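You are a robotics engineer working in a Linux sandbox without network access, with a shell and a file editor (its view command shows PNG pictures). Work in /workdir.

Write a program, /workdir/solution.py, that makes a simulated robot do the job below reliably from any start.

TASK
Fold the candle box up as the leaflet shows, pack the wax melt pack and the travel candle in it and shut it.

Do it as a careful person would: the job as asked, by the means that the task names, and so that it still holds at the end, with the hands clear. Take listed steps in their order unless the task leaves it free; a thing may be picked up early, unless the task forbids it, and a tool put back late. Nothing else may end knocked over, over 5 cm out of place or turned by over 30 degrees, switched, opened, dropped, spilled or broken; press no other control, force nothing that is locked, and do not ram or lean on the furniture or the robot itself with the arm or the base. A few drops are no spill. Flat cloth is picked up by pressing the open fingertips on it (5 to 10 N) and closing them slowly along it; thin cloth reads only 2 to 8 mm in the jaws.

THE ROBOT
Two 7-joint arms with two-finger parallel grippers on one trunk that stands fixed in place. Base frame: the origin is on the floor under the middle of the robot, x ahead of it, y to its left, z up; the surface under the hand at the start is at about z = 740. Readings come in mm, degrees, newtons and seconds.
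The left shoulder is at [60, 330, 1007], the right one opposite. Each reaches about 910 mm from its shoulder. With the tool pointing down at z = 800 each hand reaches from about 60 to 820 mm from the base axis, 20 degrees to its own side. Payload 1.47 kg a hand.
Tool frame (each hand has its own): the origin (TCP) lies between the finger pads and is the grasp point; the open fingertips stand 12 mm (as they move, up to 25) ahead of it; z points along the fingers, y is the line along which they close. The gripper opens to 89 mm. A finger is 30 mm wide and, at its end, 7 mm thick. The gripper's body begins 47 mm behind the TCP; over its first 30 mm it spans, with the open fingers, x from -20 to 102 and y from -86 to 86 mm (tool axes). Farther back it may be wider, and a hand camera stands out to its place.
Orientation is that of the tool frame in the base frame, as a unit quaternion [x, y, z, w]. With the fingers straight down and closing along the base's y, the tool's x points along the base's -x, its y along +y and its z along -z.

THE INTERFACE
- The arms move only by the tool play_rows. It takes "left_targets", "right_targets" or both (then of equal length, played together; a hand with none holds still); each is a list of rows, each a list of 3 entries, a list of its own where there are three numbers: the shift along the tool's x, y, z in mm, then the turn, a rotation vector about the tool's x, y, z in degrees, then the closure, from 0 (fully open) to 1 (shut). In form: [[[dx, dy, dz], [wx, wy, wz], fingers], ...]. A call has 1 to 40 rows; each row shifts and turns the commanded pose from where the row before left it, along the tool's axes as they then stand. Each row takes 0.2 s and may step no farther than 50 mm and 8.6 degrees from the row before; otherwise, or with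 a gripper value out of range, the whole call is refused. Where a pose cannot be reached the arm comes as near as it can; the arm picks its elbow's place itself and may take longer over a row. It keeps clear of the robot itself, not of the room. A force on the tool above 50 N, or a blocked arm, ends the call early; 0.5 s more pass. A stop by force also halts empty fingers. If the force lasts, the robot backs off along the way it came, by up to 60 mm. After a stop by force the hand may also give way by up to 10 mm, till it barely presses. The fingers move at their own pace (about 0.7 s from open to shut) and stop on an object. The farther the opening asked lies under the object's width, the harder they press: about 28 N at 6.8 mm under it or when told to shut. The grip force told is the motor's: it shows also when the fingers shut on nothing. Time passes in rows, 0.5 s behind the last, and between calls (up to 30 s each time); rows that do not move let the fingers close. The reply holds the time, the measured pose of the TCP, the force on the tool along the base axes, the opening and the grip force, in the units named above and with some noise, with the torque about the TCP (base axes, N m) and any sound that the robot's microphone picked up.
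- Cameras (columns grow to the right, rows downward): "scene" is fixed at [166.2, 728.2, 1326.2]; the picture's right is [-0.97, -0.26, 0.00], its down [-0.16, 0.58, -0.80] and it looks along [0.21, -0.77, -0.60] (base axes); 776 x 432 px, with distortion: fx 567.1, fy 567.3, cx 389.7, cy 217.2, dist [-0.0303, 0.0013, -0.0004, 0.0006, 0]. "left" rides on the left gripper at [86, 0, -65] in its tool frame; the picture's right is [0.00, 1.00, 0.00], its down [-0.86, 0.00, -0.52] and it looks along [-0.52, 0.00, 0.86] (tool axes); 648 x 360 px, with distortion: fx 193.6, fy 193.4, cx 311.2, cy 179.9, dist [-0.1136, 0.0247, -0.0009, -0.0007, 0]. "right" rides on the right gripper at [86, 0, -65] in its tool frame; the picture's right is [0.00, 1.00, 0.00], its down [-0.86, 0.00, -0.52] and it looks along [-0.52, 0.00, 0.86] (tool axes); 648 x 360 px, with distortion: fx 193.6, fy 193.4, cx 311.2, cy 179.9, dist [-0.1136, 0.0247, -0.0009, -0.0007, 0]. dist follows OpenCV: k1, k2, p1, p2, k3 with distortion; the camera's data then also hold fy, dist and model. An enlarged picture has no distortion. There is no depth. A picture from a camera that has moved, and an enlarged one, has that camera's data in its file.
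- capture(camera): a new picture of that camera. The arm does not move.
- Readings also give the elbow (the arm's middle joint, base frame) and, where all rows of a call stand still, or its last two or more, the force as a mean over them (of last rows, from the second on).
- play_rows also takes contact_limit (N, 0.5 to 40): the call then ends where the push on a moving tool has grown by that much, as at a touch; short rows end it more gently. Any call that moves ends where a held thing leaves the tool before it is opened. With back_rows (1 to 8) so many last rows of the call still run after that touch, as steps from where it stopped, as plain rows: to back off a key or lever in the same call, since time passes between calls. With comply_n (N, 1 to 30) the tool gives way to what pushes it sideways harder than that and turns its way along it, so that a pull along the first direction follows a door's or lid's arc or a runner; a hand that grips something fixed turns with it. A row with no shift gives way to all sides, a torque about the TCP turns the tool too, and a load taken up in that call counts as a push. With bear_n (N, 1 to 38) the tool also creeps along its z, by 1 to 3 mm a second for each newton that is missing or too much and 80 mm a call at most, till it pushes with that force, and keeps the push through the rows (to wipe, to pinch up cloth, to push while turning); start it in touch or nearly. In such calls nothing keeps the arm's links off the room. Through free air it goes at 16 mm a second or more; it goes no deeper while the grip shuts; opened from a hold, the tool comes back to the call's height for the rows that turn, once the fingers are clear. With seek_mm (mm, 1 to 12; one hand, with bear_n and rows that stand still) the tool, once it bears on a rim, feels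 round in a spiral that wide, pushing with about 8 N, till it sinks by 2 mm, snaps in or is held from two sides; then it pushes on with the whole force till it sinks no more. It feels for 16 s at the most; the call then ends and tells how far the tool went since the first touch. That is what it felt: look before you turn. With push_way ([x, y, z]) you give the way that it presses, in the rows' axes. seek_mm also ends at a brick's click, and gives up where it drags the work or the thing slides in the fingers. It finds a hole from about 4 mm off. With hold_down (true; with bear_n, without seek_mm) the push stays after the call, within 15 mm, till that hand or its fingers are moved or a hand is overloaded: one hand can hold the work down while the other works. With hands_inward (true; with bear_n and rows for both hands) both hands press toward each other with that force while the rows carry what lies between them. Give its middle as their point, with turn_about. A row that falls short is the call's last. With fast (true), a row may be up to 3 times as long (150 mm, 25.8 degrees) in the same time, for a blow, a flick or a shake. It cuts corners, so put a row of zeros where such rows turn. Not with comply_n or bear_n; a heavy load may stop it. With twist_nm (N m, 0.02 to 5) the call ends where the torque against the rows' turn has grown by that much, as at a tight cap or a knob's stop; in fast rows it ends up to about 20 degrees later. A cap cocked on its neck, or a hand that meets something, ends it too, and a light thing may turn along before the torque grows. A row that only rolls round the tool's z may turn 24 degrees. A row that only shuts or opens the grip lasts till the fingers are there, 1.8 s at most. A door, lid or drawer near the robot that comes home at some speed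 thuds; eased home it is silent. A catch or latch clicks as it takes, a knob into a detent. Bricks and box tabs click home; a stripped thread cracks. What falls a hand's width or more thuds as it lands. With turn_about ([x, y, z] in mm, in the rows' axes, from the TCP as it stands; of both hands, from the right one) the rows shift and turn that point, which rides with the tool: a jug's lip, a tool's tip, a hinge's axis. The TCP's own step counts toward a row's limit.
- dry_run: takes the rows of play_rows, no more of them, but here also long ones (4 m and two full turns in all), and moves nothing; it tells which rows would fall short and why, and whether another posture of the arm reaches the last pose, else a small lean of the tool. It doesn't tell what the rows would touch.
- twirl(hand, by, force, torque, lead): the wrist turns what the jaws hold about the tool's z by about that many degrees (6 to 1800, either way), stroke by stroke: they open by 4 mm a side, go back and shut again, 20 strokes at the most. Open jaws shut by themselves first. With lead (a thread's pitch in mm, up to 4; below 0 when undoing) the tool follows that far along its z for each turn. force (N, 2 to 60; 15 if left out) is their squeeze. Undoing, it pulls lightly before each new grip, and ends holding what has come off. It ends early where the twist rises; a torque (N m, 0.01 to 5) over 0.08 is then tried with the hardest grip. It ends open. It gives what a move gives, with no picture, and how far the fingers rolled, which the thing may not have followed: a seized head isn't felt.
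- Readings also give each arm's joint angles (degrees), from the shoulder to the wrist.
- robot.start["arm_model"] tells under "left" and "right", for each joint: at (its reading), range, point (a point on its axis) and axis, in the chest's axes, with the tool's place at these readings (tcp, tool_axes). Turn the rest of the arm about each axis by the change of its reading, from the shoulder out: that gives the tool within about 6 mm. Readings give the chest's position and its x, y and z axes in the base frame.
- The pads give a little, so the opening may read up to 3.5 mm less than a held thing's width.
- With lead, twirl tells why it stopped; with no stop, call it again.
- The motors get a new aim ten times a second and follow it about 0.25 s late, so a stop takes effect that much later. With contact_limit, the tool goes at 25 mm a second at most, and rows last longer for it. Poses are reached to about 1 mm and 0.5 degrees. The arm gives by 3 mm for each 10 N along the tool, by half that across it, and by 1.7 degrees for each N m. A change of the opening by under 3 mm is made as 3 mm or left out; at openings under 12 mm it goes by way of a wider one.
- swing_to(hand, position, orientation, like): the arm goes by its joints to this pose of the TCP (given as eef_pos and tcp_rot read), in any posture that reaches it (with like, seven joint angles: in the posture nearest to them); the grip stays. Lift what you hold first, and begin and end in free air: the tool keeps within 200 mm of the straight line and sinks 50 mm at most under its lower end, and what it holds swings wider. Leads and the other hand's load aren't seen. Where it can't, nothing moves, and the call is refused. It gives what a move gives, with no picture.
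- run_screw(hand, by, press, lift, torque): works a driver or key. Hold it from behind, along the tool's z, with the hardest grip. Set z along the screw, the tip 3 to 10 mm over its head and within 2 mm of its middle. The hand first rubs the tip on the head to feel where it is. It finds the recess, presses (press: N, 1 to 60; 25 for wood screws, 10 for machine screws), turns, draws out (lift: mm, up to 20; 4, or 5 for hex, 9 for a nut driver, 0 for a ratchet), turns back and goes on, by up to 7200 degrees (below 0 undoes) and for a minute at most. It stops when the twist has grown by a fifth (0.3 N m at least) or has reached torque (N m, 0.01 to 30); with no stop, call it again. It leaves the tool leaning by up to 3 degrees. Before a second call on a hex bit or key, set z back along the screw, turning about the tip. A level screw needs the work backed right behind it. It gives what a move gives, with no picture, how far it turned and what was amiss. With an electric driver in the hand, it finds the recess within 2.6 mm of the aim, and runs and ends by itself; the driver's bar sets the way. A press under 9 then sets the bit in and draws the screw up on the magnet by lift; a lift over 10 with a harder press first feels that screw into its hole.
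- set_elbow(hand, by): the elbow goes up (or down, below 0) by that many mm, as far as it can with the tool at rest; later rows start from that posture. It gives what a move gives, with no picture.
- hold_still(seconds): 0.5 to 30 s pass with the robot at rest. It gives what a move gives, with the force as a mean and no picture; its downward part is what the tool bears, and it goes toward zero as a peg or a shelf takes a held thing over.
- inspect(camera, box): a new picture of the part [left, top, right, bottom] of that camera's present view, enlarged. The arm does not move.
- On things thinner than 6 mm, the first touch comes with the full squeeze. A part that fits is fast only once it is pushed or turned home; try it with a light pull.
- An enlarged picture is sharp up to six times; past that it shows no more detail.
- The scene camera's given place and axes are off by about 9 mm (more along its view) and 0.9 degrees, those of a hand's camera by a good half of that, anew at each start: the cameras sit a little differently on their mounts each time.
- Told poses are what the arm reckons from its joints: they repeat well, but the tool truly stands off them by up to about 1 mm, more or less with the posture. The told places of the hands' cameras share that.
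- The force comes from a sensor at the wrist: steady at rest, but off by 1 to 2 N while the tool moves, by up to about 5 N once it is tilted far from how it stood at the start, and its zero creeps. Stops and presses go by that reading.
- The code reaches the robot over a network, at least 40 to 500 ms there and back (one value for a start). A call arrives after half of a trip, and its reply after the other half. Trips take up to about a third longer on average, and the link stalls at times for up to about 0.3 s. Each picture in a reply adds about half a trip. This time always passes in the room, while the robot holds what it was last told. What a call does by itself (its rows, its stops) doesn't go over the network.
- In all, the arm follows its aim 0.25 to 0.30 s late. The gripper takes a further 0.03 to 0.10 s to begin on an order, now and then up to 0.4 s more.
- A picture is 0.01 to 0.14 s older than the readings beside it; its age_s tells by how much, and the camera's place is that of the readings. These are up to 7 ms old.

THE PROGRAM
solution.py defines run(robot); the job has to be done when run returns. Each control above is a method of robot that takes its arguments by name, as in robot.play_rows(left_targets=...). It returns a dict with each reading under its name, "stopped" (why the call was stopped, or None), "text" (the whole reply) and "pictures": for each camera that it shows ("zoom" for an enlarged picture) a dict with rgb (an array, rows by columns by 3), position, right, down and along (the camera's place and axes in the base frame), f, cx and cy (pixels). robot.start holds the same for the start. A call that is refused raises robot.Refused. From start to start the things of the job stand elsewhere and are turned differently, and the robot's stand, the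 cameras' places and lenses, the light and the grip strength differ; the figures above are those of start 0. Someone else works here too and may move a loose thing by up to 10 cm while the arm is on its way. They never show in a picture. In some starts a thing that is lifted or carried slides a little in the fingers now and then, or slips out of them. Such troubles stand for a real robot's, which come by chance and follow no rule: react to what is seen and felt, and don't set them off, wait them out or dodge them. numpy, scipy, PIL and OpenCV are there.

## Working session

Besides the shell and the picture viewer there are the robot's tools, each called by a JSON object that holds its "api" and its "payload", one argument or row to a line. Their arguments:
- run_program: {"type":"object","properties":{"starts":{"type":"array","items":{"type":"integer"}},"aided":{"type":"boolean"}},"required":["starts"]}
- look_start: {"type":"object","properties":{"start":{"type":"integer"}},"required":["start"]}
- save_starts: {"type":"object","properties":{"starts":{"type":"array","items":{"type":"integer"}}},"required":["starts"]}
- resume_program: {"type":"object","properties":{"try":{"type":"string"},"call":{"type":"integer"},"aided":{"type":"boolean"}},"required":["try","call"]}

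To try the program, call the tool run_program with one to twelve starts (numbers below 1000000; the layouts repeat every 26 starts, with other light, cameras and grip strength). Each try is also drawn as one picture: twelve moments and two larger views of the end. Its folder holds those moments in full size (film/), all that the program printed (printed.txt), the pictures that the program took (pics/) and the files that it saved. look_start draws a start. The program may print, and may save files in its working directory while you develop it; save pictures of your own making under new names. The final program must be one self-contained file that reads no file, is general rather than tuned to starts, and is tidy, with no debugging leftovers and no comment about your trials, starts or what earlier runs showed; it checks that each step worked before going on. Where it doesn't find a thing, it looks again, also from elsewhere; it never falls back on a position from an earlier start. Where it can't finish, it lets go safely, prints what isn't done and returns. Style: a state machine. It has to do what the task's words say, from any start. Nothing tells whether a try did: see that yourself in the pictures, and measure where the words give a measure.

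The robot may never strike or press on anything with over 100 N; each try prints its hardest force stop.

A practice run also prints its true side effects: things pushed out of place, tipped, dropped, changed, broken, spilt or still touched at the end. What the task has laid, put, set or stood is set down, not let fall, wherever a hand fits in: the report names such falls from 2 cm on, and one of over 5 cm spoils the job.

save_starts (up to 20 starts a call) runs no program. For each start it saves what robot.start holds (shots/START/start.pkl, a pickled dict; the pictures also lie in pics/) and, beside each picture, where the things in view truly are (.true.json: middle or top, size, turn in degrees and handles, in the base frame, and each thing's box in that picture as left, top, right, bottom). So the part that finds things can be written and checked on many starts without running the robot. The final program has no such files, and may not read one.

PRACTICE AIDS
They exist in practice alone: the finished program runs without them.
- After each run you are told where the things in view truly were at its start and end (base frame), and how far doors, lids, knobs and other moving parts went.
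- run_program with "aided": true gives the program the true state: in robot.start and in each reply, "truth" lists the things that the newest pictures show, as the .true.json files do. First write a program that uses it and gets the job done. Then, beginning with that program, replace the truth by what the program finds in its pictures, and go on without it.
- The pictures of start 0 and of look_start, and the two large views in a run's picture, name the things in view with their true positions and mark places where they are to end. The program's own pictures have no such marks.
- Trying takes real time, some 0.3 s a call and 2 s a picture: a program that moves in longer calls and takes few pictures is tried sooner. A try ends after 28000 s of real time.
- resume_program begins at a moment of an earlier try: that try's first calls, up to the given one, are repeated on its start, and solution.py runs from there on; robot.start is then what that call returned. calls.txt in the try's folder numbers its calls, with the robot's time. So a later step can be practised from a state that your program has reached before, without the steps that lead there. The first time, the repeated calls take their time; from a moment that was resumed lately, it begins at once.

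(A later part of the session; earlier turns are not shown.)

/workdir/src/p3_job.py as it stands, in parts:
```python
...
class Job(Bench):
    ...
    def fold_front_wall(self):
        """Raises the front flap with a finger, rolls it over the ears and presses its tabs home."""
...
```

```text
start 103: the program ran to its end; ended at 157 s after 75 calls; force stops 0; side effects: class tee was pushed out of place; picture: runs/082_start103/film.png
truly, at the start (base frame, mm): candle box middle [381.0, 40.0, 742.0], turned 19.0 degrees; wax melt pack middle [552.0, -136.0, 752.0], turned -45.0 degrees; candle box inside top [381.0, 42.0, 743.0], turned 19.0 degrees; travel candle middle [567.0, 142.0, 754.0], turned -103.0 degrees; candle box inner wall middle [424.0, -82.0, 742.0], turned to 0.0 degrees (shut 90.0, open 0.0); candle box wall top middle [416.0, -60.0, 742.0], turned to 0.0 degrees (shut 90.0, open 0.0); candle box front wall middle [409.0, -39.0, 742.0], turned to 0.0 degrees (shut 90.0, open 0.0); candle box right front ear middle [493.0, -11.0, 742.0], turned to -0.0 degrees (shut 90.0, open 0.0); towel middle [419.0, -361.0, 759.0], its own corners [[326.0, -364.0, 741.0], [409.0, -405.0, 741.0], [543.0, -382.0, 741.0], [490.0, -356.0, 772.0]], 20% lying open; candle box left front ear middle [326.0, -69.0, 742.0], turned to 0.1 degrees (shut 90.0, open 0.0); yellow t-shirt middle [390.0, 336.0, 768.0], its own corners (two of the hem, then the upper outer ends) [[327.0, 354.0, 742.0], [356.0, 266.0, 742.0], [385.0, 240.0, 741.0], [346.0, 418.0, 741.0]], the middle of its top edge [490.0, 315.0, 742.0], 20% lying open; box leaflet middle [739.0, -49.0, 873.0], turned -86.0 degrees; candle box right lid wing middle [401.0, 222.0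, 743.0], turned to 0.0 degrees (shut 90.0, open 0.0); candle box lid middle [328.0, 193.0, 743.0], turned to 0.2 degrees (shut 90.0, open 0.0); candle box right back ear middle [437.0, 148.0, 742.0], turned to -0.0 degrees (shut 90.0, open 0.0); candle box right side middle [465.0, 69.0, 742.0], turned to -0.0 degrees (shut 90.0, open 0.0)
truly, at the end (base frame, mm): candle box middle [376.0, -90.0, 752.0], turned 20.0 degrees; wax melt pack middle [552.0, -136.0, 752.0], turned -45.0 degrees; candle box inside top [375.0, -89.0, 753.0], turned 20.0 degrees; travel candle middle [567.0, 142.0, 754.0], turned -103.0 degrees; candle box left side middle [305.0, -117.0, 763.0], turned to 74.9 degrees (shut 90.0, open 0.0); candle box left back ear middle [276.0, -39.0, 762.0], turned to -0.4 degrees (shut 90.0, open 0.0); candle box left front ear middle [335.0, -196.0, 764.0], turned to 0.1 degrees (shut 90.0, open 0.0); candle box back wall middle [347.0, -12.0, 751.0], turned to -0.4 degrees (shut 90.0, open 0.0); candle box front wall middle [405.0, -169.0, 753.0], turned to 1.1 degrees (shut 90.0, open 0.0); candle box wall top middle [413.0, -190.0, 754.0], turned to 0.1 degrees (shut 90.0, open 0.0); yellow t-shirt middle [366.0, 242.0, 759.0], its own corners (two of the hem, then the upper outer ends) [[296.0, 163.0, 759.0], [346.0, 134.0, 752.0], [374.0, 107.0, 748.0], [319.0, 393.0, 741.0]], the middle of its top edge [477.0, 238.0, 745.0], 32% lying open; candle box inner wall middle [421.0, -212.0, 754.0], turned to 0.1 degrees (shut 90.0, open 0.0); candle box lid flap middle [294.0, 131.0, 747.0], turned to -0.0 degrees (shut 90.0, open 0.0); candle box right side middle [458.0, -60.0, 761.0], turned to 1.2 degrees (shut 90.0, open 0.0); candle box left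 lid wing middle [245.0, 37.0, 741.0], turned to 1.4 degrees (shut 90.0, open 0.0); candle box lid middle [319.0, 62.0, 749.0], turned to -0.6 degrees (shut 90.0, open 0.0)
truly, parts that move: candle box inner wall turns from 90 (shut) to 0 (open) degrees: 0 at the start, 0 to 0.1 on the way, 0.1 at the end; candle box wall top turns from 90 (shut) to 0 (open) degrees: 0 at the start, 0 to 0.1 on the way, 0.1 at the end; candle box front wall turns from 90 (shut) to 0 (open) degrees: 0 at the start, 0 to 4 on the way, 1.1 at the end; candle box right front ear turns from 90 (shut) to 0 (open) degrees: -0 at the start, -0 to 9.6 on the way, 3.1 at the end; candle box left front ear turns from 90 (shut) to 0 (open) degrees: 0.1 at the start, 0.1 to 0.7 on the way, 0.1 at the end; candle box right lid wing turns from 90 (shut) to 0 (open) degrees: 0 at the start, 0 to 0 on the way, 0 at the end; candle box lid turns from 90 (shut) to 0 (open) degrees: 0.2 at the start, -0.8 to 4.3 on the way, -0.6 at the end; candle box right back ear turns from 90 (shut) to 0 (open) degrees: -0 at the start, -0 to -0 on the way, -0 at the end
The box is folded, packed and shut.

start 325: the program ran to its end; ended at 424 s after 214 calls; force stops 1, the hardest at 54 N; side effects: none; picture: runs/082_start325/film.png
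truly, at the start (base frame, mm): candle box middle [384.0, 93.0, 741.0], turned 174.0 degrees; wax melt pack middle [532.0, -108.0, 752.0], turned 26.0 degrees; candle box inside top [384.0, 91.0, 743.0], turned 174.0 degrees; travel candle middle [547.0, 204.0, 754.0], turned -73.0 degrees; candle box left lid wing middle [445.0, -79.0, 741.0], turned to 0.0 degrees (shut 90.0, open 0.0); candle box lid middle [367.0, -68.0, 741.0], turned to -0.0 degrees (shut 90.0, open 0.0); candle box left back ear middle [463.0, 1.0, 741.0], turned to 0.0 degrees (shut 90.0, open 0.0); candle box lid flap middle [360.0, -142.0, 741.0], turned to 0.0 degrees (shut 90.0, open 0.0); candle box back wall middle [375.0, 10.0, 741.0], turned to -0.0 degrees (shut 90.0, open 0.0); candle box inner wall middle [398.0, 221.0, 741.0], turned to 0.0 degrees (shut 90.0, open 0.0); candle box left front ear middle [481.0, 168.0, 741.0], turned to -0.0 degrees (shut 90.0, open 0.0); candle box wall top middle [395.0, 199.0, 741.0], turned to 0.0 degrees (shut 90.0, open 0.0); candle box front wall middle [393.0, 176.0, 741.0], turned to -0.0 degrees (shut 90.0, open 0.0); towel middle [369.0, -261.0, 759.0], its own corners [[276.0, -264.0, 741.0], [359.0, -305.0, 741.0], [493.0, -282.0, 741.0], [440.0, -256.0, 772.0]], 20% lying open; candle box right lid wing middle [289.0, -63.0, 741.0], turned to 0.0 degrees (shut 90.0, open 0.0); candle box left side middle [472.0, 84.0, 741.0], turned to -0.0 degrees (shut 90.0, open 0.0)
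truly, at the end (base frame, mm): candle box middle [372.0, 146.0, 742.0], turned -167.0 degrees; wax melt pack middle [532.0, -108.0, 752.0], turned 26.0 degrees; candle box inside top [373.0, 144.0, 743.0], turned -167.0 degrees; travel candle middle [547.0, 204.0, 754.0], turned -73.0 degrees; candle box inner wall middle [346.0, 266.0, 765.0], turned to 18.9 degrees (shut 90.0, open 0.0); candle box wall top middle [349.0, 249.0, 752.0], turned to 9.2 degrees (shut 90.0, open 0.0); candle box right front ear middle [308.0, 197.0, 767.0], turned to 82.9 degrees (shut 90.0, open 0.0); candle box front wall middle [354.0, 227.0, 746.0], turned to 12.9 degrees (shut 90.0, open 0.0); candle box left front ear middle [414.0, 234.0, 766.0], turned to 46.3 degrees (shut 90.0, open 0.0); candle box left back ear middle [440.0, 95.0, 767.0], turned to 80.6 degrees (shut 90.0, open 0.0); candle box right back ear middle [334.0, 72.0, 766.0], turned to 81.6 degrees (shut 90.0, open 0.0); yellow t-shirt middle [340.0, 436.0, 768.0], its own corners (two of the hem, then the upper outer ends) [[277.0, 454.0, 742.0], [306.0, 367.0, 742.0], [336.0, 340.0, 741.0], [296.0, 518.0, 741.0]], the middle of its top edge [440.0, 415.0, 742.0], 21% lying open; candle box back wall middle [390.0, 64.0, 742.0], turned to -0.0 degrees (shut 90.0, open 0.0); candle box right side middle [299.0, 130.0, 760.0], turned to 73.1 degrees (shut 90.0, open 0.0); candle box left side middle [446.0, 162.0, 760.0], turned to 69.1 degrees (shut 90.0, open 0.0); candle box lid middle [407.0, -13.0, 742.0], turned to 0.0 degrees (shut 90.0, open 0.0)
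truly, parts that move: candle box left lid wing turns from 90 (shut) to 0 (open) degrees: 0 at the start, 0 to 1.5 on the way, 1.4 at the end; candle box lid turns from 90 (shut) to 0 (open) degrees: -0 at the start, -0.8 to 10.9 on the way, 0 at the end; candle box left back ear turns from 90 (shut) to 0 (open) degrees: 0 at the start, 0 to 141.8 on the way, 80.6 at the end; candle box lid flap turns from 90 (shut) to 0 (open) degrees: 0 at the start, 0 to 0.3 on the way, 0.3 at the end; candle box back wall turns from 90 (shut) to 0 (open) degrees: -0 at the start, -2 to 9.6 on the way, -0 at the end; candle box inner wall turns from 90 (shut) to 0 (open) degrees: 0 at the start, 0 to 121.1 on the way, 18.9 at the end; candle box left front ear turns from 90 (shut) to 0 (open) degrees: -0 at the start, -0.1 to 141.5 on the way, 46.3 at the end; candle box wall top turns from 90 (shut) to 0 (open) degrees: 0 at the start, -0.7 to 61.1 on the way, 9.2 at the end
fold_front_wall: stopped in row 4 (left hand): the force on the tool passed its limit at 54 N (the readings are from after the stop); the commanded pose is now the measured one.
fold_front_wall: the box was not to be made out.
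Not done: fold front wall and the steps after it.

start 329: the program ran to its end; ended at 652 s after 333 calls; force stops 0; side effects: none; picture: runs/082_start329/film.png
truly, at the start (base frame, mm): candle box middle [496.0, 76.0, 741.0], turned 166.0 degrees; wax melt pack middle [678.0, -72.0, 752.0], turned 152.0 degrees; candle box inside top [496.0, 74.0, 743.0], turned 166.0 degrees; travel candle middle [679.0, 178.0, 754.0], turned -119.0 degrees; yellow t-shirt middle [490.0, 436.0, 768.0], its own corners (two of the hem, then the upper outer ends) [[427.0, 454.0, 742.0], [456.0, 367.0, 742.0], [486.0, 340.0, 741.0], [446.0, 518.0, 741.0]], the middle of its top edge [590.0, 415.0, 742.0], 20% lying open; candle box right front ear middle [431.0, 180.0, 741.0], turned to -0.0 degrees (shut 90.0, open 0.0); candle box inner wall middle [528.0, 201.0, 741.0], turned to 0.0 degrees (shut 90.0, open 0.0); candle box wall top middle [522.0, 179.0, 741.0], turned to 0.0 degrees (shut 90.0, open 0.0); candle box lid flap middle [438.0, -153.0, 741.0], turned to 0.0 degrees (shut 90.0, open 0.0); candle box front wall middle [517.0, 157.0, 741.0], turned to -0.0 degrees (shut 90.0, open 0.0); towel middle [519.0, -261.0, 759.0], its own corners [[425.0, -264.0, 741.0], [509.0, -305.0, 741.0], [643.0, -282.0, 741.0], [590.0, -256.0, 772.0]], 20% lying open; candle box lid middle [456.0, -82.0, 741.0], turned to -0.0 degrees (shut 90.0, open 0.0); candle box right lid wing middle [379.0, -65.0, 741.0], turned to 0.0 degrees (shut 90.0, open 0.0); candle box left lid wing middle [532.0, -103.0, 741.0], turned to 0.0 degrees (shut 90.0, open 0.0); candle box right side middle [410.0, 97.0, 741.0], turned to 0.0 degrees (shut 90.0, open 0.0);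 candle box left front ear middle [603.0, 136.0, 741.0], turned to -0.0 degrees (shut 90.0, open 0.0)
truly, at the end (base frame, mm): candle box middle [481.0, 113.0, 741.0], turned -179.0 degrees; candle box inside top [481.0, 112.0, 743.0], turned -179.0 degrees; candle box wall top middle [480.0, 174.0, 781.0], turned to 86.2 degrees (shut 90.0, open 0.0); candle box lid flap middle [480.0, 166.0, 764.0], turned to 85.3 degrees (shut 90.0, open 0.0); candle box inner wall middle [480.0, 171.0, 762.0], turned to 92.7 degrees (shut 90.0, open 0.0); candle box front wall middle [480.0, 178.0, 761.0], turned to 89.2 degrees (shut 90.0, open 0.0); candle box lid middle [481.0, 106.0, 780.0], turned to 94.0 degrees (shut 90.0, open 0.0); candle box right lid wing middle [416.0, 108.0, 765.0], turned to 86.9 degrees (shut 90.0, open 0.0); candle box right side middle [412.0, 113.0, 761.0], turned to 89.1 degrees (shut 90.0, open 0.0); candle box left lid wing middle [546.0, 109.0, 765.0], turned to 86.9 degrees (shut 90.0, open 0.0); candle box left side middle [550.0, 114.0, 761.0], turned to 89.1 degrees (shut 90.0, open 0.0); candle box back wall middle [482.0, 48.0, 761.0], turned to 86.8 degrees (shut 90.0, open 0.0); candle box left back ear middle [529.0, 53.0, 761.0], turned to 89.2 degrees (shut 90.0, open 0.0); yellow t-shirt middle [490.0, 436.0, 768.0], its own corners (two of the hem, then the upper outer ends) [[427.0, 454.0, 742.0], [456.0, 367.0, 742.0], [486.0, 340.0, 741.0], [446.0, 518.0, 741.0]], the middle of its top edge [590.0, 415.0, 742.0], 20% lying open; towel middle [519.0, -261.0, 759.0], its own corners [[425.0, -264.0, 741.0], [509.0, -305.0, 741.0], [643.0, -282.0, 741.0], [590.0, -256.0, 772.0]], 20% lying open; box leaflet middle [847.0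, 23.0, 873.0], turned -89.0 degrees
truly, parts that move: candle box right front ear turns from 90 (shut) to 0 (open) degrees: -0 at the start, -0 to 142.8 on the way, 89.5 at the end; candle box inner wall turns from 90 (shut) to 0 (open) degrees: 0 at the start, 0 to 120.8 on the way, 92.7 at the end; candle box wall top turns from 90 (shut) to 0 (open) degrees: 0 at the start, -0.1 to 87.4 on the way, 86.2 at the end; candle box lid flap turns from 90 (shut) to 0 (open) degrees: 0 at the start, -0.2 to 108.4 on the way, 85.3 at the end; candle box front wall turns from 90 (shut) to 0 (open) degrees: -0 at the start, -0.2 to 91.6 on the way, 89.2 at the end; candle box lid turns from 90 (shut) to 0 (open) degrees: -0 at the start, -1.3 to 94 on the way, 94 at the end; candle box right lid wing turns from 90 (shut) to 0 (open) degrees: 0 at the start, 0 to 99.3 on the way, 86.9 at the end; candle box left lid wing turns from 90 (shut) to 0 (open) degrees: 0 at the start, -0.3 to 95.2 on the way, 86.9 at the end
The box is folded, packed and shut.

start 331: the program ran to its end; ended at 677 s after 329 calls; force stops 0; side effects: none; picture: runs/082_start331/film.png
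truly, at the start (base frame, mm): candle box middle [326.0, 112.0, 741.0], turned -146.0 degrees; wax melt pack middle [523.0, -120.0, 752.0], turned -86.0 degrees; candle box inside top [327.0, 111.0, 743.0], turned -146.0 degrees; travel candle middle [532.0, 145.0, 754.0], turned -88.0 degrees; candle box lid flap middle [457.0, -84.0, 741.0], turned to 0.0 degrees (shut 90.0, open 0.0); box leaflet middle [693.0, 10.0, 873.0], turned -89.0 degrees; candle box lid middle [416.0, -22.0, 741.0], turned to -0.0 degrees (shut 90.0, open 0.0); candle box left lid wing middle [483.0, 19.0, 741.0], turned to 0.0 degrees (shut 90.0, open 0.0); candle box right lid wing middle [352.0, -68.0, 741.0], turned to 0.0 degrees (shut 90.0, open 0.0); candle box back wall middle [372.0, 43.0, 741.0], turned to -0.0 degrees (shut 90.0, open 0.0); candle box left back ear middle [445.0, 93.0, 741.0], turned to 0.0 degrees (shut 90.0, open 0.0); candle box left front ear middle [352.0, 232.0, 741.0], turned to -0.0 degrees (shut 90.0, open 0.0); yellow t-shirt middle [340.0, 386.0, 768.0], its own corners (two of the hem, then the upper outer ends) [[277.0, 404.0, 742.0], [306.0, 317.0, 742.0], [336.0, 290.0, 741.0], [296.0, 468.0, 741.0]], the middle of its top edge [440.0, 365.0, 742.0], 20% lying open; candle box left side middle [399.0, 162.0, 741.0], turned to -0.0 degrees (shut 90.0, open 0.0); candle box right back ear middle [298.0, -6.0, 741.0], turned to 0.0 degrees (shut 90.0, open 0.0); candle box front wall middle [279.0, 182.0, 741.0], turned to -0.0 degrees (shut 90.0, open 0.0)
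truly, at the end (base frame, mm): candle box middle [456.0, 58.0, 741.0], turned -180.0 degrees; candle box inside top [456.0, 57.0, 743.0], turned -180.0 degrees; candle box wall top middle [456.0, 119.0, 781.0], turned to 86.7 degrees (shut 90.0, open 0.0); candle box lid flap middle [456.0, 111.0, 764.0], turned to 85.2 degrees (shut 90.0, open 0.0); candle box inner wall middle [456.0, 116.0, 762.0], turned to 92.3 degrees (shut 90.0, open 0.0); candle box front wall middle [456.0, 123.0, 761.0], turned to 89.2 degrees (shut 90.0, open 0.0); candle box lid middle [456.0, 51.0, 780.0], turned to 94.1 degrees (shut 90.0, open 0.0); candle box right lid wing middle [391.0, 53.0, 765.0], turned to 86.9 degrees (shut 90.0, open 0.0); candle box right side middle [387.0, 58.0, 761.0], turned to 89.1 degrees (shut 90.0, open 0.0); candle box left lid wing middle [522.0, 54.0, 765.0], turned to 86.9 degrees (shut 90.0, open 0.0); candle box left side middle [526.0, 58.0, 761.0], turned to 89.1 degrees (shut 90.0, open 0.0); candle box back wall middle [456.0, -7.0, 761.0], turned to 86.8 degrees (shut 90.0, open 0.0); candle box left back ear middle [503.0, -3.0, 761.0], turned to 89.2 degrees (shut 90.0, open 0.0); box leaflet middle [693.0, 10.0, 873.0], turned -89.0 degrees; yellow t-shirt middle [340.0, 386.0, 768.0], its own corners (two of the hem, then the upper outer ends) [[277.0, 404.0, 742.0], [306.0, 317.0, 742.0], [336.0, 290.0, 741.0], [296.0, 468.0, 741.0]], the middle of its top edge [440.0, 365.0, 742.0], 21% lying open; folded yellow t-shirt middle [620.0, 378.0, 771.0], turned -89.0 degrees
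truly, parts that move: candle box lid flap turns from 90 (shut) to 0 (open) degrees: 0 at the start, 0 to 109.3 on the way, 85.2 at the end; candle box lid turns from 90 (shut) to 0 (open) degrees: -0 at the start, -0.1 to 94.1 on the way, 94.1 at the end; candle box left lid wing turns from 90 (shut) to 0 (open) degrees: 0 at the start, -0.4 to 95.2 on the way, 86.9 at the end; candle box right lid wing turns from 90 (shut) to 0 (open) degrees: 0 at the start, -0.2 to 95.9 on the way, 86.9 at the end; candle box back wall turns from 90 (shut) to 0 (open) degrees: -0 at the start, -0.9 to 90.7 on the way, 86.8 at the end; candle box left back ear turns from 90 (shut) to 0 (open) degrees: 0 at the start, 0 to 141.9 on the way, 89.2 at the end; candle box left front ear turns from 90 (shut) to 0 (open) degrees: -0 at the start, -0.1 to 142.1 on the way, 89.5 at the end; candle box left side turns from 90 (shut) to 0 (open) degrees: -0 at the start, -0 to 128 on the way, 89.1 at the end
The box is folded, packed and shut.

start 333: the program ran to its end; ended at 664 s after 335 calls; force stops 0; side effects: none; picture: runs/082_start333/film.png
truly, at the start (base frame, mm): candle box middle [457.0, 13.0, 741.0], turned 164.0 degrees; wax melt pack middle [615.0, -222.0, 752.0], turned -176.0 degrees; candle box inside top [457.0, 12.0, 743.0], turned 164.0 degrees; travel candle middle [610.0, 94.0, 754.0], turned -99.0 degrees; candle box left lid wing middle [487.0, -167.0, 741.0], turned to 0.0 degrees (shut 90.0, open 0.0); candle box lid middle [412.0, -142.0, 741.0], turned to -0.0 degrees (shut 90.0, open 0.0); candle box lid flap middle [391.0, -213.0, 741.0], turned to 0.0 degrees (shut 90.0, open 0.0); candle box left back ear middle [519.0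, -91.0, 741.0], turned to 0.0 degrees (shut 90.0, open 0.0); candle box back wall middle [434.0, -67.0, 741.0], turned to -0.0 degrees (shut 90.0, open 0.0); candle box right lid wing middle [335.0, -123.0, 741.0], turned to 0.0 degrees (shut 90.0, open 0.0); towel middle [469.0, -361.0, 759.0], its own corners [[376.0, -364.0, 741.0], [459.0, -405.0, 741.0], [593.0, -382.0, 741.0], [540.0, -356.0, 772.0]], 20% lying open; candle box left side middle [542.0, -12.0, 741.0], turned to -0.0 degrees (shut 90.0, open 0.0); candle box right back ear middle [349.0, -41.0, 741.0], turned to 0.0 degrees (shut 90.0, open 0.0); candle box right front ear middle [396.0, 120.0, 741.0], turned to -0.0 degrees (shut 90.0, open 0.0); candle box inner wall middle [494.0, 137.0, 741.0], turned to 0.0 degrees (shut 90.0, open 0.0); candle box wall top middle [487.0, 116.0, 741.0], turned to 0.0 degrees (shut 90.0, open 0.0)
truly, at the end (base frame, mm): candle box middle [482.0, 18.0, 741.0], turned -179.0 degrees; candle box inside top [482.0, 16.0, 743.0], turned -179.0 degrees; candle box wall top middle [481.0, 79.0, 781.0], turned to 85.5 degrees (shut 90.0, open 0.0); candle box lid flap middle [482.0, 71.0, 763.0], turned to 85.1 degrees (shut 90.0, open 0.0); candle box inner wall middle [481.0, 75.0, 762.0], turned to 93.4 degrees (shut 90.0, open 0.0); candle box front wall middle [481.0, 82.0, 761.0], turned to 89.2 degrees (shut 90.0, open 0.0); candle box lid middle [482.0, 11.0, 779.0], turned to 94.3 degrees (shut 90.0, open 0.0); candle box right side middle [413.0, 17.0, 761.0], turned to 89.2 degrees (shut 90.0, open 0.0); candle box left lid wing middle [547.0, 14.0, 765.0], turned to 86.9 degrees (shut 90.0, open 0.0); candle box left side middle [551.0, 19.0, 761.0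], turned to 89.2 degrees (shut 90.0, open 0.0); candle box back wall middle [483.0, -47.0, 761.0], turned to 86.8 degrees (shut 90.0, open 0.0); candle box left back ear middle [530.0, -42.0, 761.0], turned to 89.2 degrees (shut 90.0, open 0.0); box leaflet middle [786.0, -37.0, 873.0], turned -92.0 degrees; yellow t-shirt middle [440.0, 336.0, 768.0], its own corners (two of the hem, then the upper outer ends) [[377.0, 354.0, 742.0], [406.0, 267.0, 742.0], [436.0, 240.0, 741.0], [396.0, 418.0, 741.0]], the middle of its top edge [540.0, 315.0, 742.0], 20% lying open; towel middle [469.0, -361.0, 759.0], its own corners [[376.0, -364.0, 741.0], [459.0, -405.0, 741.0], [593.0, -382.0, 741.0], [540.0, -356.0, 772.0]], 20% lying open; folded yellow t-shirt middle [720.0, 328.0, 771.0], turned -89.0 degrees
truly, parts that move: candle box left lid wing turns from 90 (shut) to 0 (open) degrees: 0 at the start, -0.4 to 94.8 on the way, 86.9 at the end; candle box lid turns from 90 (shut) to 0 (open) degrees: -0 at the start, -2.3 to 94.3 on the way, 94.3 at the end; candle box lid flap turns from 90 (shut) to 0 (open) degrees: 0 at the start, -0.1 to 107.3 on the way, 85.1 at the end; candle box left back ear turns from 90 (shut) to 0 (open) degrees: 0 at the start, 0 to 142 on the way, 89.2 at the end; candle box back wall turns from 90 (shut) to 0 (open) degrees: -0 at the start, -0.9 to 90.7 on the way, 86.8 at the end; candle box right lid wing turns from 90 (shut) to 0 (open) degrees: 0 at the start, 0 to 98.9 on the way, 87 at the end; candle box left side turns from 90 (shut) to 0 (open) degrees: -0 at the start, -0 to 126.4 on the way, 89.2 at the end; candle box right back ear turns from 90 (shut) to 0 (open) degrees: 0 at the start, 0 to 142.4 on the way, 89.2 at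 the end
The box is folded, packed and shut.

start 335: the program ran to its end; ended at 659 s after 343 calls; force stops 0; side effects: none; picture: runs/082_start335/film.png
truly, at the start (base frame, mm): candle box middle [359.0, 74.0, 741.0], turned 172.0 degrees; wax melt pack middle [555.0, -207.0, 752.0], turned 23.0 degrees; candle box inside top [359.0, 73.0, 743.0], turned 172.0 degrees; travel candle middle [558.0, 89.0, 754.0], turned -87.0 degrees; candle box left lid wing middle [414.0, -100.0, 741.0], turned to 0.0 degrees (shut 90.0, open 0.0); candle box inner wall middle [377.0, 202.0, 741.0], turned to 0.0 degrees (shut 90.0, open 0.0); yellow t-shirt middle [390.0, 336.0, 768.0], its own corners (two of the hem, then the upper outer ends) [[327.0, 354.0, 742.0], [356.0, 267.0, 742.0], [386.0, 240.0, 741.0], [346.0, 418.0, 741.0]], the middle of its top edge [490.0, 315.0, 742.0], 21% lying open; candle box wall top middle [374.0, 180.0, 741.0], turned to -0.0 degrees (shut 90.0, open 0.0); candle box left back ear middle [435.0, -20.0, 741.0], turned to 0.0 degrees (shut 90.0, open 0.0); candle box front wall middle [371.0, 157.0, 741.0], turned to -0.0 degrees (shut 90.0, open 0.0); candle box left front ear middle [459.0, 146.0, 741.0], turned to -0.0 degrees (shut 90.0, open 0.0); candle box lid middle [337.0, -86.0, 741.0], turned to 0.0 degrees (shut 90.0, open 0.0); candle box lid flap middle [326.0, -160.0, 741.0], turned to 0.0 degrees (shut 90.0, open 0.0); candle box right front ear middle [284.0, 171.0, 741.0], turned to -0.0 degrees (shut 90.0, open 0.0); box leaflet middle [732.0, -32.0, 873.0], turned -87.0 degrees; candle box back wall middle [348.0, -9.0, 741.0], turned to -0.0 degrees (shut 90.0, open 0.0)
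truly, at the end (base frame, mm): candle box middle [486.0, 15.0, 741.0], turned 180.0 degrees; candle box inside top [486.0, 14.0, 743.0], turned 180.0 degrees; candle box wall top middle [486.0, 76.0, 781.0], turned to 86.3 degrees (shut 90.0, open 0.0); candle box lid flap middle [486.0, 68.0, 764.0], turned to 85.4 degrees (shut 90.0, open 0.0); candle box inner wall middle [486.0, 73.0, 762.0], turned to 92.6 degrees (shut 90.0, open 0.0); candle box front wall middle [486.0, 80.0, 761.0], turned to 89.2 degrees (shut 90.0, open 0.0); candle box lid middle [486.0, 8.0, 780.0], turned to 93.9 degrees (shut 90.0, open 0.0); candle box right lid wing middle [420.0, 11.0, 765.0], turned to 86.9 degrees (shut 90.0, open 0.0); candle box right side middle [416.0, 15.0, 761.0], turned to 89.1 degrees (shut 90.0, open 0.0); candle box left lid wing middle [551.0, 11.0, 765.0], turned to 86.9 degrees (shut 90.0, open 0.0); candle box left side middle [555.0, 15.0, 761.0], turned to 89.1 degrees (shut 90.0, open 0.0); candle box back wall middle [486.0, -50.0, 761.0], turned to 86.8 degrees (shut 90.0, open 0.0); candle box left back ear middle [533.0, -46.0, 761.0], turned to 89.2 degrees (shut 90.0, open 0.0); box leaflet middle [732.0, -32.0, 873.0], turned -87.0 degrees; yellow t-shirt middle [390.0, 336.0, 768.0], its own corners (two of the hem, then the upper outer ends) [[327.0, 354.0, 742.0], [356.0, 267.0, 742.0], [386.0, 240.0, 741.0], [346.0, 418.0, 741.0]], the middle of its top edge [490.0, 315.0, 742.0], 21% lying open; towel middle [419.0, -361.0, 759.0], its own corners [[326.0, -364.0, 741.0], [409.0, -405.0, 741.0], [543.0, -382.0, 741.0], [490.0, -356.0, 772.0]], 20% lying open
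truly, parts that move: candle box left lid wing turns from 90 (shut) to 0 (open) degrees: 0 at the start, -0.5 to 94.8 on the way, 86.9 at the end; candle box inner wall turns from 90 (shut) to 0 (open) degrees: 0 at the start, 0 to 120.7 on the way, 92.6 at the end; candle box wall top turns from 90 (shut) to 0 (open) degrees: -0 at the start, -0.1 to 88.1 on the way, 86.3 at the end; candle box left back ear turns from 90 (shut) to 0 (open) degrees: 0 at the start, 0 to 142 on the way, 89.2 at the end; candle box front wall turns from 90 (shut) to 0 (open) degrees: -0 at the start, -0.8 to 91.6 on the way, 89.2 at the end; candle box left front ear turns from 90 (shut) to 0 (open) degrees: -0 at the start, -0.2 to 141.5 on the way, 89.5 at the end; candle box lid turns from 90 (shut) to 0 (open) degrees: 0 at the start, -1.4 to 93.9 on the way, 93.9 at the end; candle box lid flap turns from 90 (shut) to 0 (open) degrees: 0 at the start, -0.1 to 108.4 on the way, 85.4 at the end
The box is folded, packed and shut.

start 336: the program ran to its end; ended at 725 s after 346 calls; force stops 0; side effects: none; picture: runs/082_start336/film.png
truly, at the start (base frame, mm): candle box middle [554.0, 69.0, 741.0], turned 148.0 degrees; wax melt pack middle [642.0, -103.0, 752.0], turned -30.0 degrees; candle box inside top [553.0, 68.0, 743.0], turned 148.0 degrees; travel candle middle [676.0, 212.0, 754.0], turned -79.0 degrees; candle box right front ear middle [524.0, 188.0, 741.0], turned to -0.0 degrees (shut 90.0, open 0.0); candle box lid flap middle [429.0, -131.0, 741.0], turned to 0.0 degrees (shut 90.0, open 0.0); candle box right side middle [479.0, 116.0, 741.0], turned to 0.0 degrees (shut 90.0, open 0.0); candle box right lid wing middle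 [400.0, -29.0, 741.0], turned to 0.0 degrees (shut 90.0, open 0.0); candle box lid middle [468.0, -68.0, 741.0], turned to -0.0 degrees (shut 90.0, open 0.0); yellow t-shirt middle [490.0, 436.0, 768.0], its own corners (two of the hem, then the upper outer ends) [[427.0, 454.0, 742.0], [456.0, 367.0, 742.0], [486.0, 340.0, 741.0], [446.0, 518.0, 741.0]], the middle of its top edge [590.0, 415.0, 742.0], 20% lying open; candle box right back ear middle [435.0, 46.0, 741.0], turned to 0.0 degrees (shut 90.0, open 0.0); candle box left lid wing middle [534.0, -112.0, 741.0], turned to 0.0 degrees (shut 90.0, open 0.0); candle box back wall middle [510.0, -2.0, 741.0], turned to -0.0 degrees (shut 90.0, open 0.0); towel middle [519.0, -261.0, 759.0], its own corners [[426.0, -264.0, 741.0], [509.0, -305.0, 741.0], [643.0, -282.0, 741.0], [590.0, -256.0, 772.0]], 20% lying open; candle box front wall middle [599.0, 141.0, 741.0], turned to -0.0 degrees (shut 90.0, open 0.0); candle box wall top middle [611.0, 160.0, 741.0], turned to 0.0 degrees (shut 90.0, open 0.0)
truly, at the end (base frame, mm): candle box middle [480.0, 119.0, 741.0], turned -178.0 degrees; candle box inside top [480.0, 117.0, 743.0], turned -178.0 degrees; candle box wall top middle [478.0, 180.0, 781.0], turned to 86.1 degrees (shut 90.0, open 0.0); candle box lid flap middle [478.0, 171.0, 765.0], turned to 85.7 degrees (shut 90.0, open 0.0); candle box inner wall middle [478.0, 176.0, 762.0], turned to 92.8 degrees (shut 90.0, open 0.0); candle box front wall middle [478.0, 183.0, 761.0], turned to 89.2 degrees (shut 90.0, open 0.0); candle box lid middle [480.0, 112.0, 780.0], turned to 93.5 degrees (shut 90.0, open 0.0); candle box right side middle [410.0, 117.0, 761.0], turned to 89.0 degrees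 (shut 90.0, open 0.0); candle box left lid wing middle [545.0, 116.0, 766.0], turned to 86.9 degrees (shut 90.0, open 0.0); candle box left side middle [549.0, 121.0, 761.0], turned to 89.0 degrees (shut 90.0, open 0.0); candle box back wall middle [482.0, 54.0, 761.0], turned to 86.7 degrees (shut 90.0, open 0.0); candle box left back ear middle [528.0, 59.0, 761.0], turned to 89.2 degrees (shut 90.0, open 0.0); yellow t-shirt middle [490.0, 436.0, 768.0], its own corners (two of the hem, then the upper outer ends) [[427.0, 454.0, 742.0], [456.0, 367.0, 742.0], [486.0, 340.0, 741.0], [446.0, 518.0, 741.0]], the middle of its top edge [590.0, 415.0, 742.0], 20% lying open; box leaflet middle [845.0, 47.0, 873.0], turned -90.0 degrees; towel middle [519.0, -261.0, 759.0], its own corners [[426.0, -264.0, 741.0], [509.0, -305.0, 741.0], [643.0, -282.0, 741.0], [590.0, -256.0, 772.0]], 20% lying open; folded yellow t-shirt middle [770.0, 428.0, 771.0], turned -89.0 degrees
truly, parts that move: candle box right front ear turns from 90 (shut) to 0 (open) degrees: -0 at the start, -0.1 to 142.9 on the way, 89.5 at the end; candle box lid flap turns from 90 (shut) to 0 (open) degrees: 0 at the start, 0 to 108 on the way, 85.7 at the end; candle box right side turns from 90 (shut) to 0 (open) degrees: 0 at the start, 0 to 125.4 on the way, 89 at the end; candle box right lid wing turns from 90 (shut) to 0 (open) degrees: 0 at the start, 0 to 99.9 on the way, 86.9 at the end; candle box lid turns from 90 (shut) to 0 (open) degrees: -0 at the start, -0.2 to 93.5 on the way, 93.5 at the end; candle box right back ear turns from 90 (shut) to 0 (open) degrees: 0 at the start, 0 to 142.4 on the way, 89.2 at the end; candle box left lid wing turns from 90 (shut) to 0 (open) degrees: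 0 at the start, -0.2 to 95.3 on the way, 86.9 at the end; candle box back wall turns from 90 (shut) to 0 (open) degrees: -0 at the start, -0.5 to 90.7 on the way, 86.7 at the end
pack_candle: the travel candle slipped out.
The box is folded, packed and shut.
```

```bash
cd /workdir; python - <<'E'
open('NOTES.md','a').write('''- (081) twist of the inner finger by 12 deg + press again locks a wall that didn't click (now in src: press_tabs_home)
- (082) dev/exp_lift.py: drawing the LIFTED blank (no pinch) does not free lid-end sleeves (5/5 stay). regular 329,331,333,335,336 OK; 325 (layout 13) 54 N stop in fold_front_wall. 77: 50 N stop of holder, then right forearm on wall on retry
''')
E
for n in 54 80 56 82 103; do echo "-- $n"; grep -E "^ *c |START" runs/082_start$n/log.txt | cut -c1-100 | sed 's/ fresh//; s/flapz/z/; s/slope/s/; s/roll/r/' | tr '\n' '|' ; echo; done; echo; awk '/== fold_front_wall/{f=1} f' runs/082_start325/log.txt | cut -c1-230 | head -40
```

```text
-- 54
START 54 variant 0| c start [4 229 -8] [-33 203 -11] z 19 s 6 r -0| c lifted 0 [-2 233 -6] [-34 202 -11] z 61 s 4 r 14| c 30 [-6 233 -3] [-35 202 -10] z 61 s 4 r 14| c 60 [-6 234 -2] [-40 200 -11] z 60 s 3 r 14| c 90 [-6 235 -3] [-40 200 -11] z 61 s 4 r 14| c 120 [-6 235 -3] [-41 200 -11] z 61 s 3 r 14| c back [-7 235 -3] [-34 201 -9] z 65 s 5 r 14| c down [-6 236 -1] [-33 201 -9] z 36 s 12 r -3| c lifted 1 [-7 236 -3] [-32 200 -12] z 51 s -9 r 8| c 30 [-7 237 -6] [-33 200 -11] z 46 s -10 r 10| c 60 [-7 234 -7] [-33 203 -11] z 39 s -12 r 11| c 90 [-6 262 -16] [-34 203 -11] z 31 s -14 r 14| c 120 [-6 287 -9] [-35 202 -11] z 30 s -14 r 14| c back [16 176 -41] [-14 91 -42] z 26 s -15 r 17 stale| c down [29 167 -5] [2 84 12] z 12 s 3 r -0 stale|
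-- 80
START 80 variant 1| c start [-2 226 -7] [-32 204 -8] z 19 s 6 r -0| c lifted 1 [-2 224 -7] [-32 204 -9] z 34 s -14 r 11| c 30 [-10 261 -11] [-34 204 -9] z 31 s -14 r 13| c 60 [-13 287 -8] [-34 205 -10] z 30 s -15 r 13| c 90 [-7 316 -1] [-34 205 -10] z 29 s -15 r 13| c 120 [-5 343 7] [-34 205 -10] z 28 s -15 r 13| c back [3 249 -18] [-36 199 -11] z 24 s -16 r 16| c down [8 242 -7] [-30 192 4] z 7 s 1 r -0 stale| c lifted 0 [-12 234 -62] [-45 183 -40] z 63 s 5 r 14 stale| c 30 [-21 263 -61] [-34 200 -10] z 63 s 5 r 14| c 60 [-30 292 -62] [-35 200 -11] z 63 s 5 r 14| c 90 [-34 316 -63] [-39 201 -11] z 63 s 5 r 14| c 120 [-34 341 -65] [-40 201 -11] z 63 s 5 r 14| c back [5 226 -69] [-35 199 -10] z 67 s 6 r 14| c down [26 231 -30] [-32 207 13] z 33 s 9 r -6 stale|
-- 56
START 56 variant 0| c start [86 237 -6] [59 214 -6] z 7 s 2 r -0| c lifted 0 [64 229 -70] [59 213 -10] z 60 s 4 r 14| c 30 [61 259 -77] [59 215 -9] z 59 s 4 r 14| c 60 [64 286 -80] [60 215 -9] z 59 s 4 r 14| c 90 [74 310 -83] [59 216 -9] z 58 s 3 r 14| c 120 [85 335 -86] [59 215 -8] z 57 s 3 r 14| c back [87 216 -78] [59 216 -8] z 57 s 3 r 14| c down [110 216 -28] [59 215 -7] z 30 s 13 r -0| c lifted 1 [101 220 -59] [60 215 -9] z 39 s -11 r 11| c 30 [103 251 -52] [60 215 -9] z 35 s -12 r 13| c 60 [104 282 -40] [60 216 -9] z 24 s -14 r 17| c 90 [106 314 -27] [60 216 -9] z 23 s -15 r 16| c 120 [108 314 -33] [55 187 -17] z 23 s -12 r 16 stale| c back [92 237 -46] [59 212 -12] z 23 s -15 r 16| c down [102 231 -18] [60 212 -12] z 19 s 7 r -0|
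-- 82
START 82 variant 1| c start [92 236 -4] [58 215 -5] z 6 s 2 r -0| c lifted 1 [83 242 -34] [63 214 -9] z 22 s -16 r 14| c 30 [85 270 -33] [63 215 -9] z 23 s -16 r 16| c 60 [94 295 -30] [63 215 -9] z 23 s -15 r 16| c 90 [108 319 -27] [64 214 -9] z 23 s -16 r 16| c 120 [114 315 -36] [59 186 -16] z 23 s -13 r 16 stale| c back [97 230 -52] [63 215 -9] z 24 s -15 r 17| c down [110 222 -18] [63 214 -10] z 20 s 8 r -0| c lifted 0 [89 218 -82] [62 215 -10] z 60 s 4 r 14| c 30 [89 247 -85] [62 214 -10] z 60 s 4 r 14| c 60 [90 276 -86] [63 214 -11] z 59 s 4 r 14| c 90 [100 304 -88] [62 214 -10] z 57 s 3 r 14| c 120 [107 329 -91] [62 214 -11] z 57 s 3 r 14| c back [105 211 -82] [63 215 -11] z 57 s 3 r 14| c down [129 210 -26] [65 216 -8] z 29 s 12 r -0|
-- 103
START 103 variant 1| c start [-71 223 -19] [-87 187 -17] z 20 s 6 r -1 stale| c lifted 1 [-78 229 -17] [-96 195 -22] z 36 s -13 r 12 stale| c 30 [-87 256 -4] [-106 223 -10] z 33 s -14 r 12 stale| c 60 [-97 283 4] [-115 249 -1] z 33 s -14 r 12 stale| c 90 [-107 309 17] [-126 276 11] z 31 s -15 r 12 stale| c 120 [-117 336 29] [-135 302 23] z 30 s -15 r 13 stale| c free? [-117 325 -20] [-135 290 -12] z 30 s 9 r 13 stale|

== fold_front_wall #133 t277 real651 
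#134 t282 L1396 F box[-1 -2 1 -1 0] 
#135 t285 L1396 Fswing box[-1 -2 1 -1 0] 
#136 t287 L1396 F box[-1 -2 1 -1 0] 
#137 t289 L1396 K box[-1 -2 1 -1 0] 
#138 t292 L1396 Kswing box[-1 -2 1 -1 0] 
#139 t293 L1396 K box[-1 -2 1 -1 0] 
 loc19 0.96 [-0.7 1.7 -0.4] 
#142 t296 L1398 K box[0 -2 1 0 0] 
#143 t297 L1399 K w2.9 RS=90 
 loc20 0.93 [-0.5 1.3 -0.4] 
#146 t299 L1407 K w2.9 RS=69 box[5 -1 33 0 21] 
#147 t300 L1409 F w2.9 box[5 -1 33 0 21] 
#148 t302 L1410 F w2.9 box[5 -1 33 0 21] 
#149 t304 L1411 FK F[0.6 3.2 0.6]@[19 -144 6] K[0.1 -3.2 -0.7]@[70 13 9] w3.2 RS=90 IW=7 WT=9 FW=13 
#150 t305 L1413 K F[0.7 3.3 0.5]@[19 -144 6] K[-4.6 -8 -17.4]@[69 13 9] w3.2 
#151 t310 L1415 F F[0.2 1.3 1.1]@[-34 -74 62] K[-1.5 -3 -12.6]@[68 11 9] w3.2 IW=5 WT=6 LFE=89 FW=88 RFE=89 
#152 t315 L1416 F F[-0.8 3.6 -5.1]@[-34 -37 49] K[-0.5 -2.4 -11.6]@[68 11 9] w3.2 IW=53 WT=32 LFE=98 FW=92 RFE=108 
#153 t319 L1421 F F[-3.6 4.8 -26.2]@[-36 -26 29] K[0.1 -2 -10.6]@[67 11 8] w3.2 IW=97 LFE=93 WT=22 LS=79 RFE=104 
#154 t322 L1424 F F[-1.4 -11.1 -16.3]@[-36 -38 20] K[2.4 3.1 -7.7]@[67 9 8] w3.2 LFE=89 IW=108 WT=36 FW=89 LS=83 RFE=89 box[-3 -5 0 0 0] 
#155 t324 L1426 F F[-0.3 -6.8 -8.5]@[-35 -43 10] K[3.8 5.2 -3.5]@[67 8 8] w3.2 IW=114 WT=50 LS=85 box[-2 -6 1 1 0] 
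#156 t329 L1427 Fbear F[-4 -12.3 -0.1]@[-30 -59 6] K[4.6 12.3 -1.7]@[68 3 8] w4.5 IW=121 WT=58 FW=91 LS=87 box[1 -15 1 4 0] 
#157 t331 L1428 Fbear F[-3 -11.9 -5.8]@[-33 -60 4] K[4.4 12.4 -2 ]@[68 3 8] w4.5 box[1 -14 1 4 0] 
#158 t333 L1428 Fbear F[-10.3 -6.3 -33 ]@[-33 -59 2] K[4.8 11.8 -1.5]@[68 3 8] w4.5 IW=118 WT=61 box[0 -14 0 4 0] 
#159 t336 L1428 Fbear F[3.1 -3.7 -32.3]@[-33 -59 3] K[4.2 11.4 -2 ]@[68 4 8] w4.5 box[0 -14 0 4 0] 
#160 t337 L1428 Fbear F[-1.5 -3.1 -30.8]@[-33 -59 2] K[4.6 11.3 -1.3]@[68 4 8] w4.5 box[0 -14 0 4 0] 
#161 t339 L1428 Fbear F[0.4 -3.9 -34.6]@[-33 -59 2] K[4.3 11.2 -0.9]@[68 4 8] w4.5 box[1 -14 0 4 0] 
#162 t341 L1429 K F[1.5 -4.4 -30.6]@[-33 -59 2] box[1 -15 0 4 0] right hand out of reach, approached as far as the arm can: row 1 (row 1: the arm can't take that pose from this posture; short by 0.0 mm and 3.0 degrees); qL[131.9 -
#163 t343 L1443 K F[-2.5 0.8 -5.5]@[-32 -43 9] K[2.9 -3.4 -0.4]@[65 19 27] w5.1 rq[91 17 -27 137 37 12 107] RS=85 LS=85 IW=110 FW=89 WT=44 BW=-2 box[0 -7 9 11 8] stopped in row 4 (left hand): the force on the tool passed its limit
FAILED stopped in row 4 (left hand): the force on the tool passed its limit at 54 N (the readings are from after the stop); the commanded pose is now the measured one
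#164 t344 L1068 F F[-1.4 0.3 -4.7]@[-33 -43 8] K[3.3 -0.5 1.3]@[65 19 27] w5.1 box[0 -8 9 12 8] 
#165 t346 L1069 F w2.9 RS=78 LFE=82 LS=76 IW=71 WT=33 FW=52 RFE=83 box[-1 -10 10 12 8] 
#166 t347 L1070 F w2.9 box[-1 -10 10 12 8] 
#167 t349 L1068 K rq[92 17 -27 138 36 12 107] RS=73 BW=-0 box[-2 -11 1 12 0] 
#168 t350 L1069 K box[-2 -11 1 12 0] 
#169 t352 L1070 K box[-2 -11 1 12 0] 
== check_front_wall #169 t352 real925 
#170 t353 L1462 K box[-2 -11 1 12 0] 
#171 t354 L1462 F box[-2 -11 1 12 0] 
 loc21 0.94 [-0.6 2.3 -0.1] front 50/52 inner 69/71
```

```bash
cd /workdir; grep -l "passed its limit" runs/06*/log.txt runs/07*/log.txt | tr '\n' ' '; echo; for d in $(grep -l "passed its limit" runs/067*/log.txt runs/070*/log.txt runs/061*/log.txt); do echo "--- $d"; grep -B4 -A5 -m1 "passed its limit" $d | cut -c1-190 | grep -v "^FAILED"; done | head -90
```

```text
runs/060_start15/log.txt runs/061_start2/log.txt runs/061_start25/log.txt runs/061_start4/log.txt runs/062_start43/log.txt runs/068_start51/log.txt runs/070_start54/log.txt runs/070_start82/log.txt 
--- runs/070_start54/log.txt
#29 t57 K F[-3.9 -0.8 -25.4]@[-38 185 30] K[2.1 2.4 21.3]@[-31 210 139] w8.0 LID=18 -shirt[384 321 803] tee[83 103 29 0] box[-2 3 0 3 0] 
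 c 143 [-41 225 102] [-38 207 26] K [-40 206 139] F [-45 180 30]
#30 t58 K F[-3.4 -1 -25.3]@[-38 185 30] K[1.9 2.5 20.4]@[-31 209 143] w7.6 box[-2 3 0 3 0] 
 c 148 [-40 225 107] [-38 207 26] K [-40 205 143] F [-46 180 30]
#31 t60 K F[3.8 -1.5 -12 ]@[-41 176 29] w6.7 LID=-27 RW=2 BW=77 RBE=58 FL=14 LBE=62 FW=-18 -shirt[387 316 801] tee[115 127 46 0] box[-35 45 52 13 55] stopped in row 1 (right hand): the force
#32 t61 L1042 K F[-1.2 0.5 -3.1]@[-31 171 7] LID=0 BW=45 RBE=44 LBE=49 FW=-14 -shirt[381 312 767] tee[121 28 50 0] box[-32 32 46 13 45] 
#33 t63 L1043 K F[-2 0.8 -3.5]@[-32 172 7] box[-32 32 46 13 45] 
#34 t64 L1044 K F[-2.1 0.7 -3.5]@[-32 172 7] box[-32 32 46 13 45] 
#35 t66 L1042 F F[-2 0.7 -3.5]@[-32 172 7] box[-32 32 46 13 45] 
#36 t68 L1043 F BW=42 LID=-17 tee[127 32 44 0] box[-33 16 30 13 28] 
--- runs/070_start82/log.txt
#25 t46 K F[-1.3 -1 -15.1]@[33 179 22] K[0.4 1.3 11.1]@[36 208 111] w4.0 box[-7 -16 1 -3 0] 
 c 113 [74 230 18] [65 215 13] K [56 221 111] F [51 193 22]
#26 t47 K F[-1.1 -1.6 -15.6]@[33 179 23] K[0.3 1.1 11.9]@[36 207 120] w4.0 box[-7 -15 1 -3 0] 
 c 121 [73 228 19] [65 214 14] K [56 220 120] F [51 192 23]
#27 t48 K F[0.5 -2 -6.9]@[34 173 8] w3.2 LID=-2 FL=4 LBE=33 BW=25 RBE=22 -shirt[442 414 767] candle[670 179 754] tee[3 26 15 0] box[-58 6 24 14 22] stopped in row 1 (right hand): the force o
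#28 t49 L1042 K F[0.3 -1.9 -7.1]@[34 174 9] box[-58 6 24 14 22] 
#29 t51 L1043 K F[0.1 -1.6 -7 ]@[34 174 9] box[-58 6 24 14 22] 
#30 t52 L1044 K F[0.2 -2 -7 ]@[34 174 9] box[-58 6 24 14 22] 
#31 t53 L1042 F F[0.2 -2 -7 ]@[35 174 9] box[-58 6 24 14 22] 
#32 t55 L1043 F F[-0.1 -1.6 -1.8]@[35 146 42] LID=-10 tee[3 26 23 0] box[-58 -4 16 15 14] 
--- runs/061_start2/log.txt
#55 t83 L1138 K F[-4.6 -3.5 -32.7]@[-37 191 7] K[6.8 3.9 20.8]@[-9 235 98] w7.5 LID=4 -shirt[370 333 785] box[-12 15 1 8 0] 
#56 t85 L1138 K F[-3.5 -4.6 -29.6]@[-37 191 7] K[1 6.6 18.5]@[-31 248 98] w7.5 -shirt[375 339 783] box[-12 15 1 8 0] 
#57 t87 L1138 K F[-0.2 -4.6 -28.4]@[-41 190 7] K[-3.6 3.5 17.1]@[-55 235 97] w7.5 -shirt[384 337 783] box[-11 13 1 7 0] 
#58 t88 L1138 K F[-0.6 -3.9 -28.7]@[-41 190 6] K[1.7 3.5 17.5]@[-32 235 98] w7.5 -shirt[378 335 783] box[-11 13 1 7 0] 
#59 t89 L1139 K F[-2.3 4.8 -15.7]@[-43 183 3] w1.7 RW=0 LID=0 RBE=45 BW=47 FL=17 LBE=59 FW=-16 -shirt[376 338 769] box[-17 33 47 10 47] the right forearm leant on something, up to 10 N; stop
#60 t91 L1020 K F[-1.4 0.5 -3.2]@[-44 182 6] LID=-2 RBE=44 BW=43 LBE=57 box[-17 28 43 10 41] 
#61 t92 L1021 K F[-1.2 0.6 -3.2]@[-44 182 6] box[-17 28 43 10 41] 
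#62 t93 L1022 K F[-1.2 0.6 -3.1]@[-44 182 6] box[-17 28 43 10 41] 
#63 t94 L1020 F F[-1.2 0.5 -3.2]@[-44 182 6] box[-17 28 43 10 41] 
--- runs/061_start25/log.txt
#19 t40 L1127 K w8.8 -shirt[386 336 764] box[5 6 1 -3 0] 
#20 t42 L1128 F w8.8 box[5 6 1 -3 0] 
#21 t44 L1129 Fbear F[-2 2.1 -7.5]@[-50 180 6] w8.8 box[3 8 1 -3 0] 
#22 t47 L1129 Fbear F[-7 6.1 -29.7]@[-53 183 4] w8.8 RW=4 FL=2 box[0 10 1 -3 0] 
#23 t47 L1134 K F[-0.1 1 -3.5]@[-57 185 6] w8.8 RW=1 RBE=19 BW=11 LBE=19 box[-12 4 13 0 11] stopped in row 1 (right hand): the force on the tool passed its limit at 50 N (the readings are fr
#24 t49 L1020 K F[0.5 0.5 -3.8]@[-57 186 7] box[-12 4 14 0 11] 
#25 t50 L1021 K F[0.4 0.4 -4.1]@[-57 186 7] box[-12 4 13 0 11] 
#26 t52 L1022 K F[0.3 0.3 -3.8]@[-57 186 7] box[-12 4 13 0 11] 
#27 t53 L1020 F F[0.1 0.4 -3.7]@[-57 186 7] box[-12 4 13 0 11] 
--- runs/061_start4/log.txt
#15 t33 L1126 K F[0.5 -1.8 -1.3]@[35 150 111] K[-0.9 0.3 -3.3]@[38 231 9] w6.5 box[0 -2 1 -4 0] 
#16 t34 L1127 K F[0.7 -1.7 -1.3]@[35 150 111] w6.5 -shirt[442 437 766] box[1 5 1 -4 0] 
#17 t36 L1128 F F[0.6 -1.7 -1.5]@[35 199 11] w6.5 box[1 5 1 -4 0] 
#18 t37 L1129 Fbear F[-0.5 -1.1 -6.1]@[35 199 6] K[0.6 0.4 2.1]@[38 238 15] w6.5 FL=4 box[0 5 1 -4 0] 
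#19 t39 L1129 Fbear F[0.8 -2.5 -9.3]@[25 206 14] w2.8 w6.5 FL=15 LID=-128 LBE=111 BW=125 RBE=30 LFE=-45 FW=-4 candle[671 198 754] box[-97 111 17 31 14] heard: thud; stopped in row 7 (right h
#20 t41 L1020 K F[1.2 -2.3 -4.3]@[25 206 11] FL=11 LID=-53 LBE=57 BW=68 RBE=32 LFE=-52 box[-116 74 29 30 26] 
#21 t42 L1021 K F[0.9 -2.3 -3.9]@[25 206 11] LID=-51 BW=66 box[-117 74 29 30 27] 
#22 t44 L1022 K F[1.1 -2.4 -4.2]@[25 206 10] LID=-48 BW=64 box[-117 73 29 30 27] 
#23 t45 L1020 F F[1 -2.2 -4.1]@[25 206 10] box[-117 73 29 30 27] 
```

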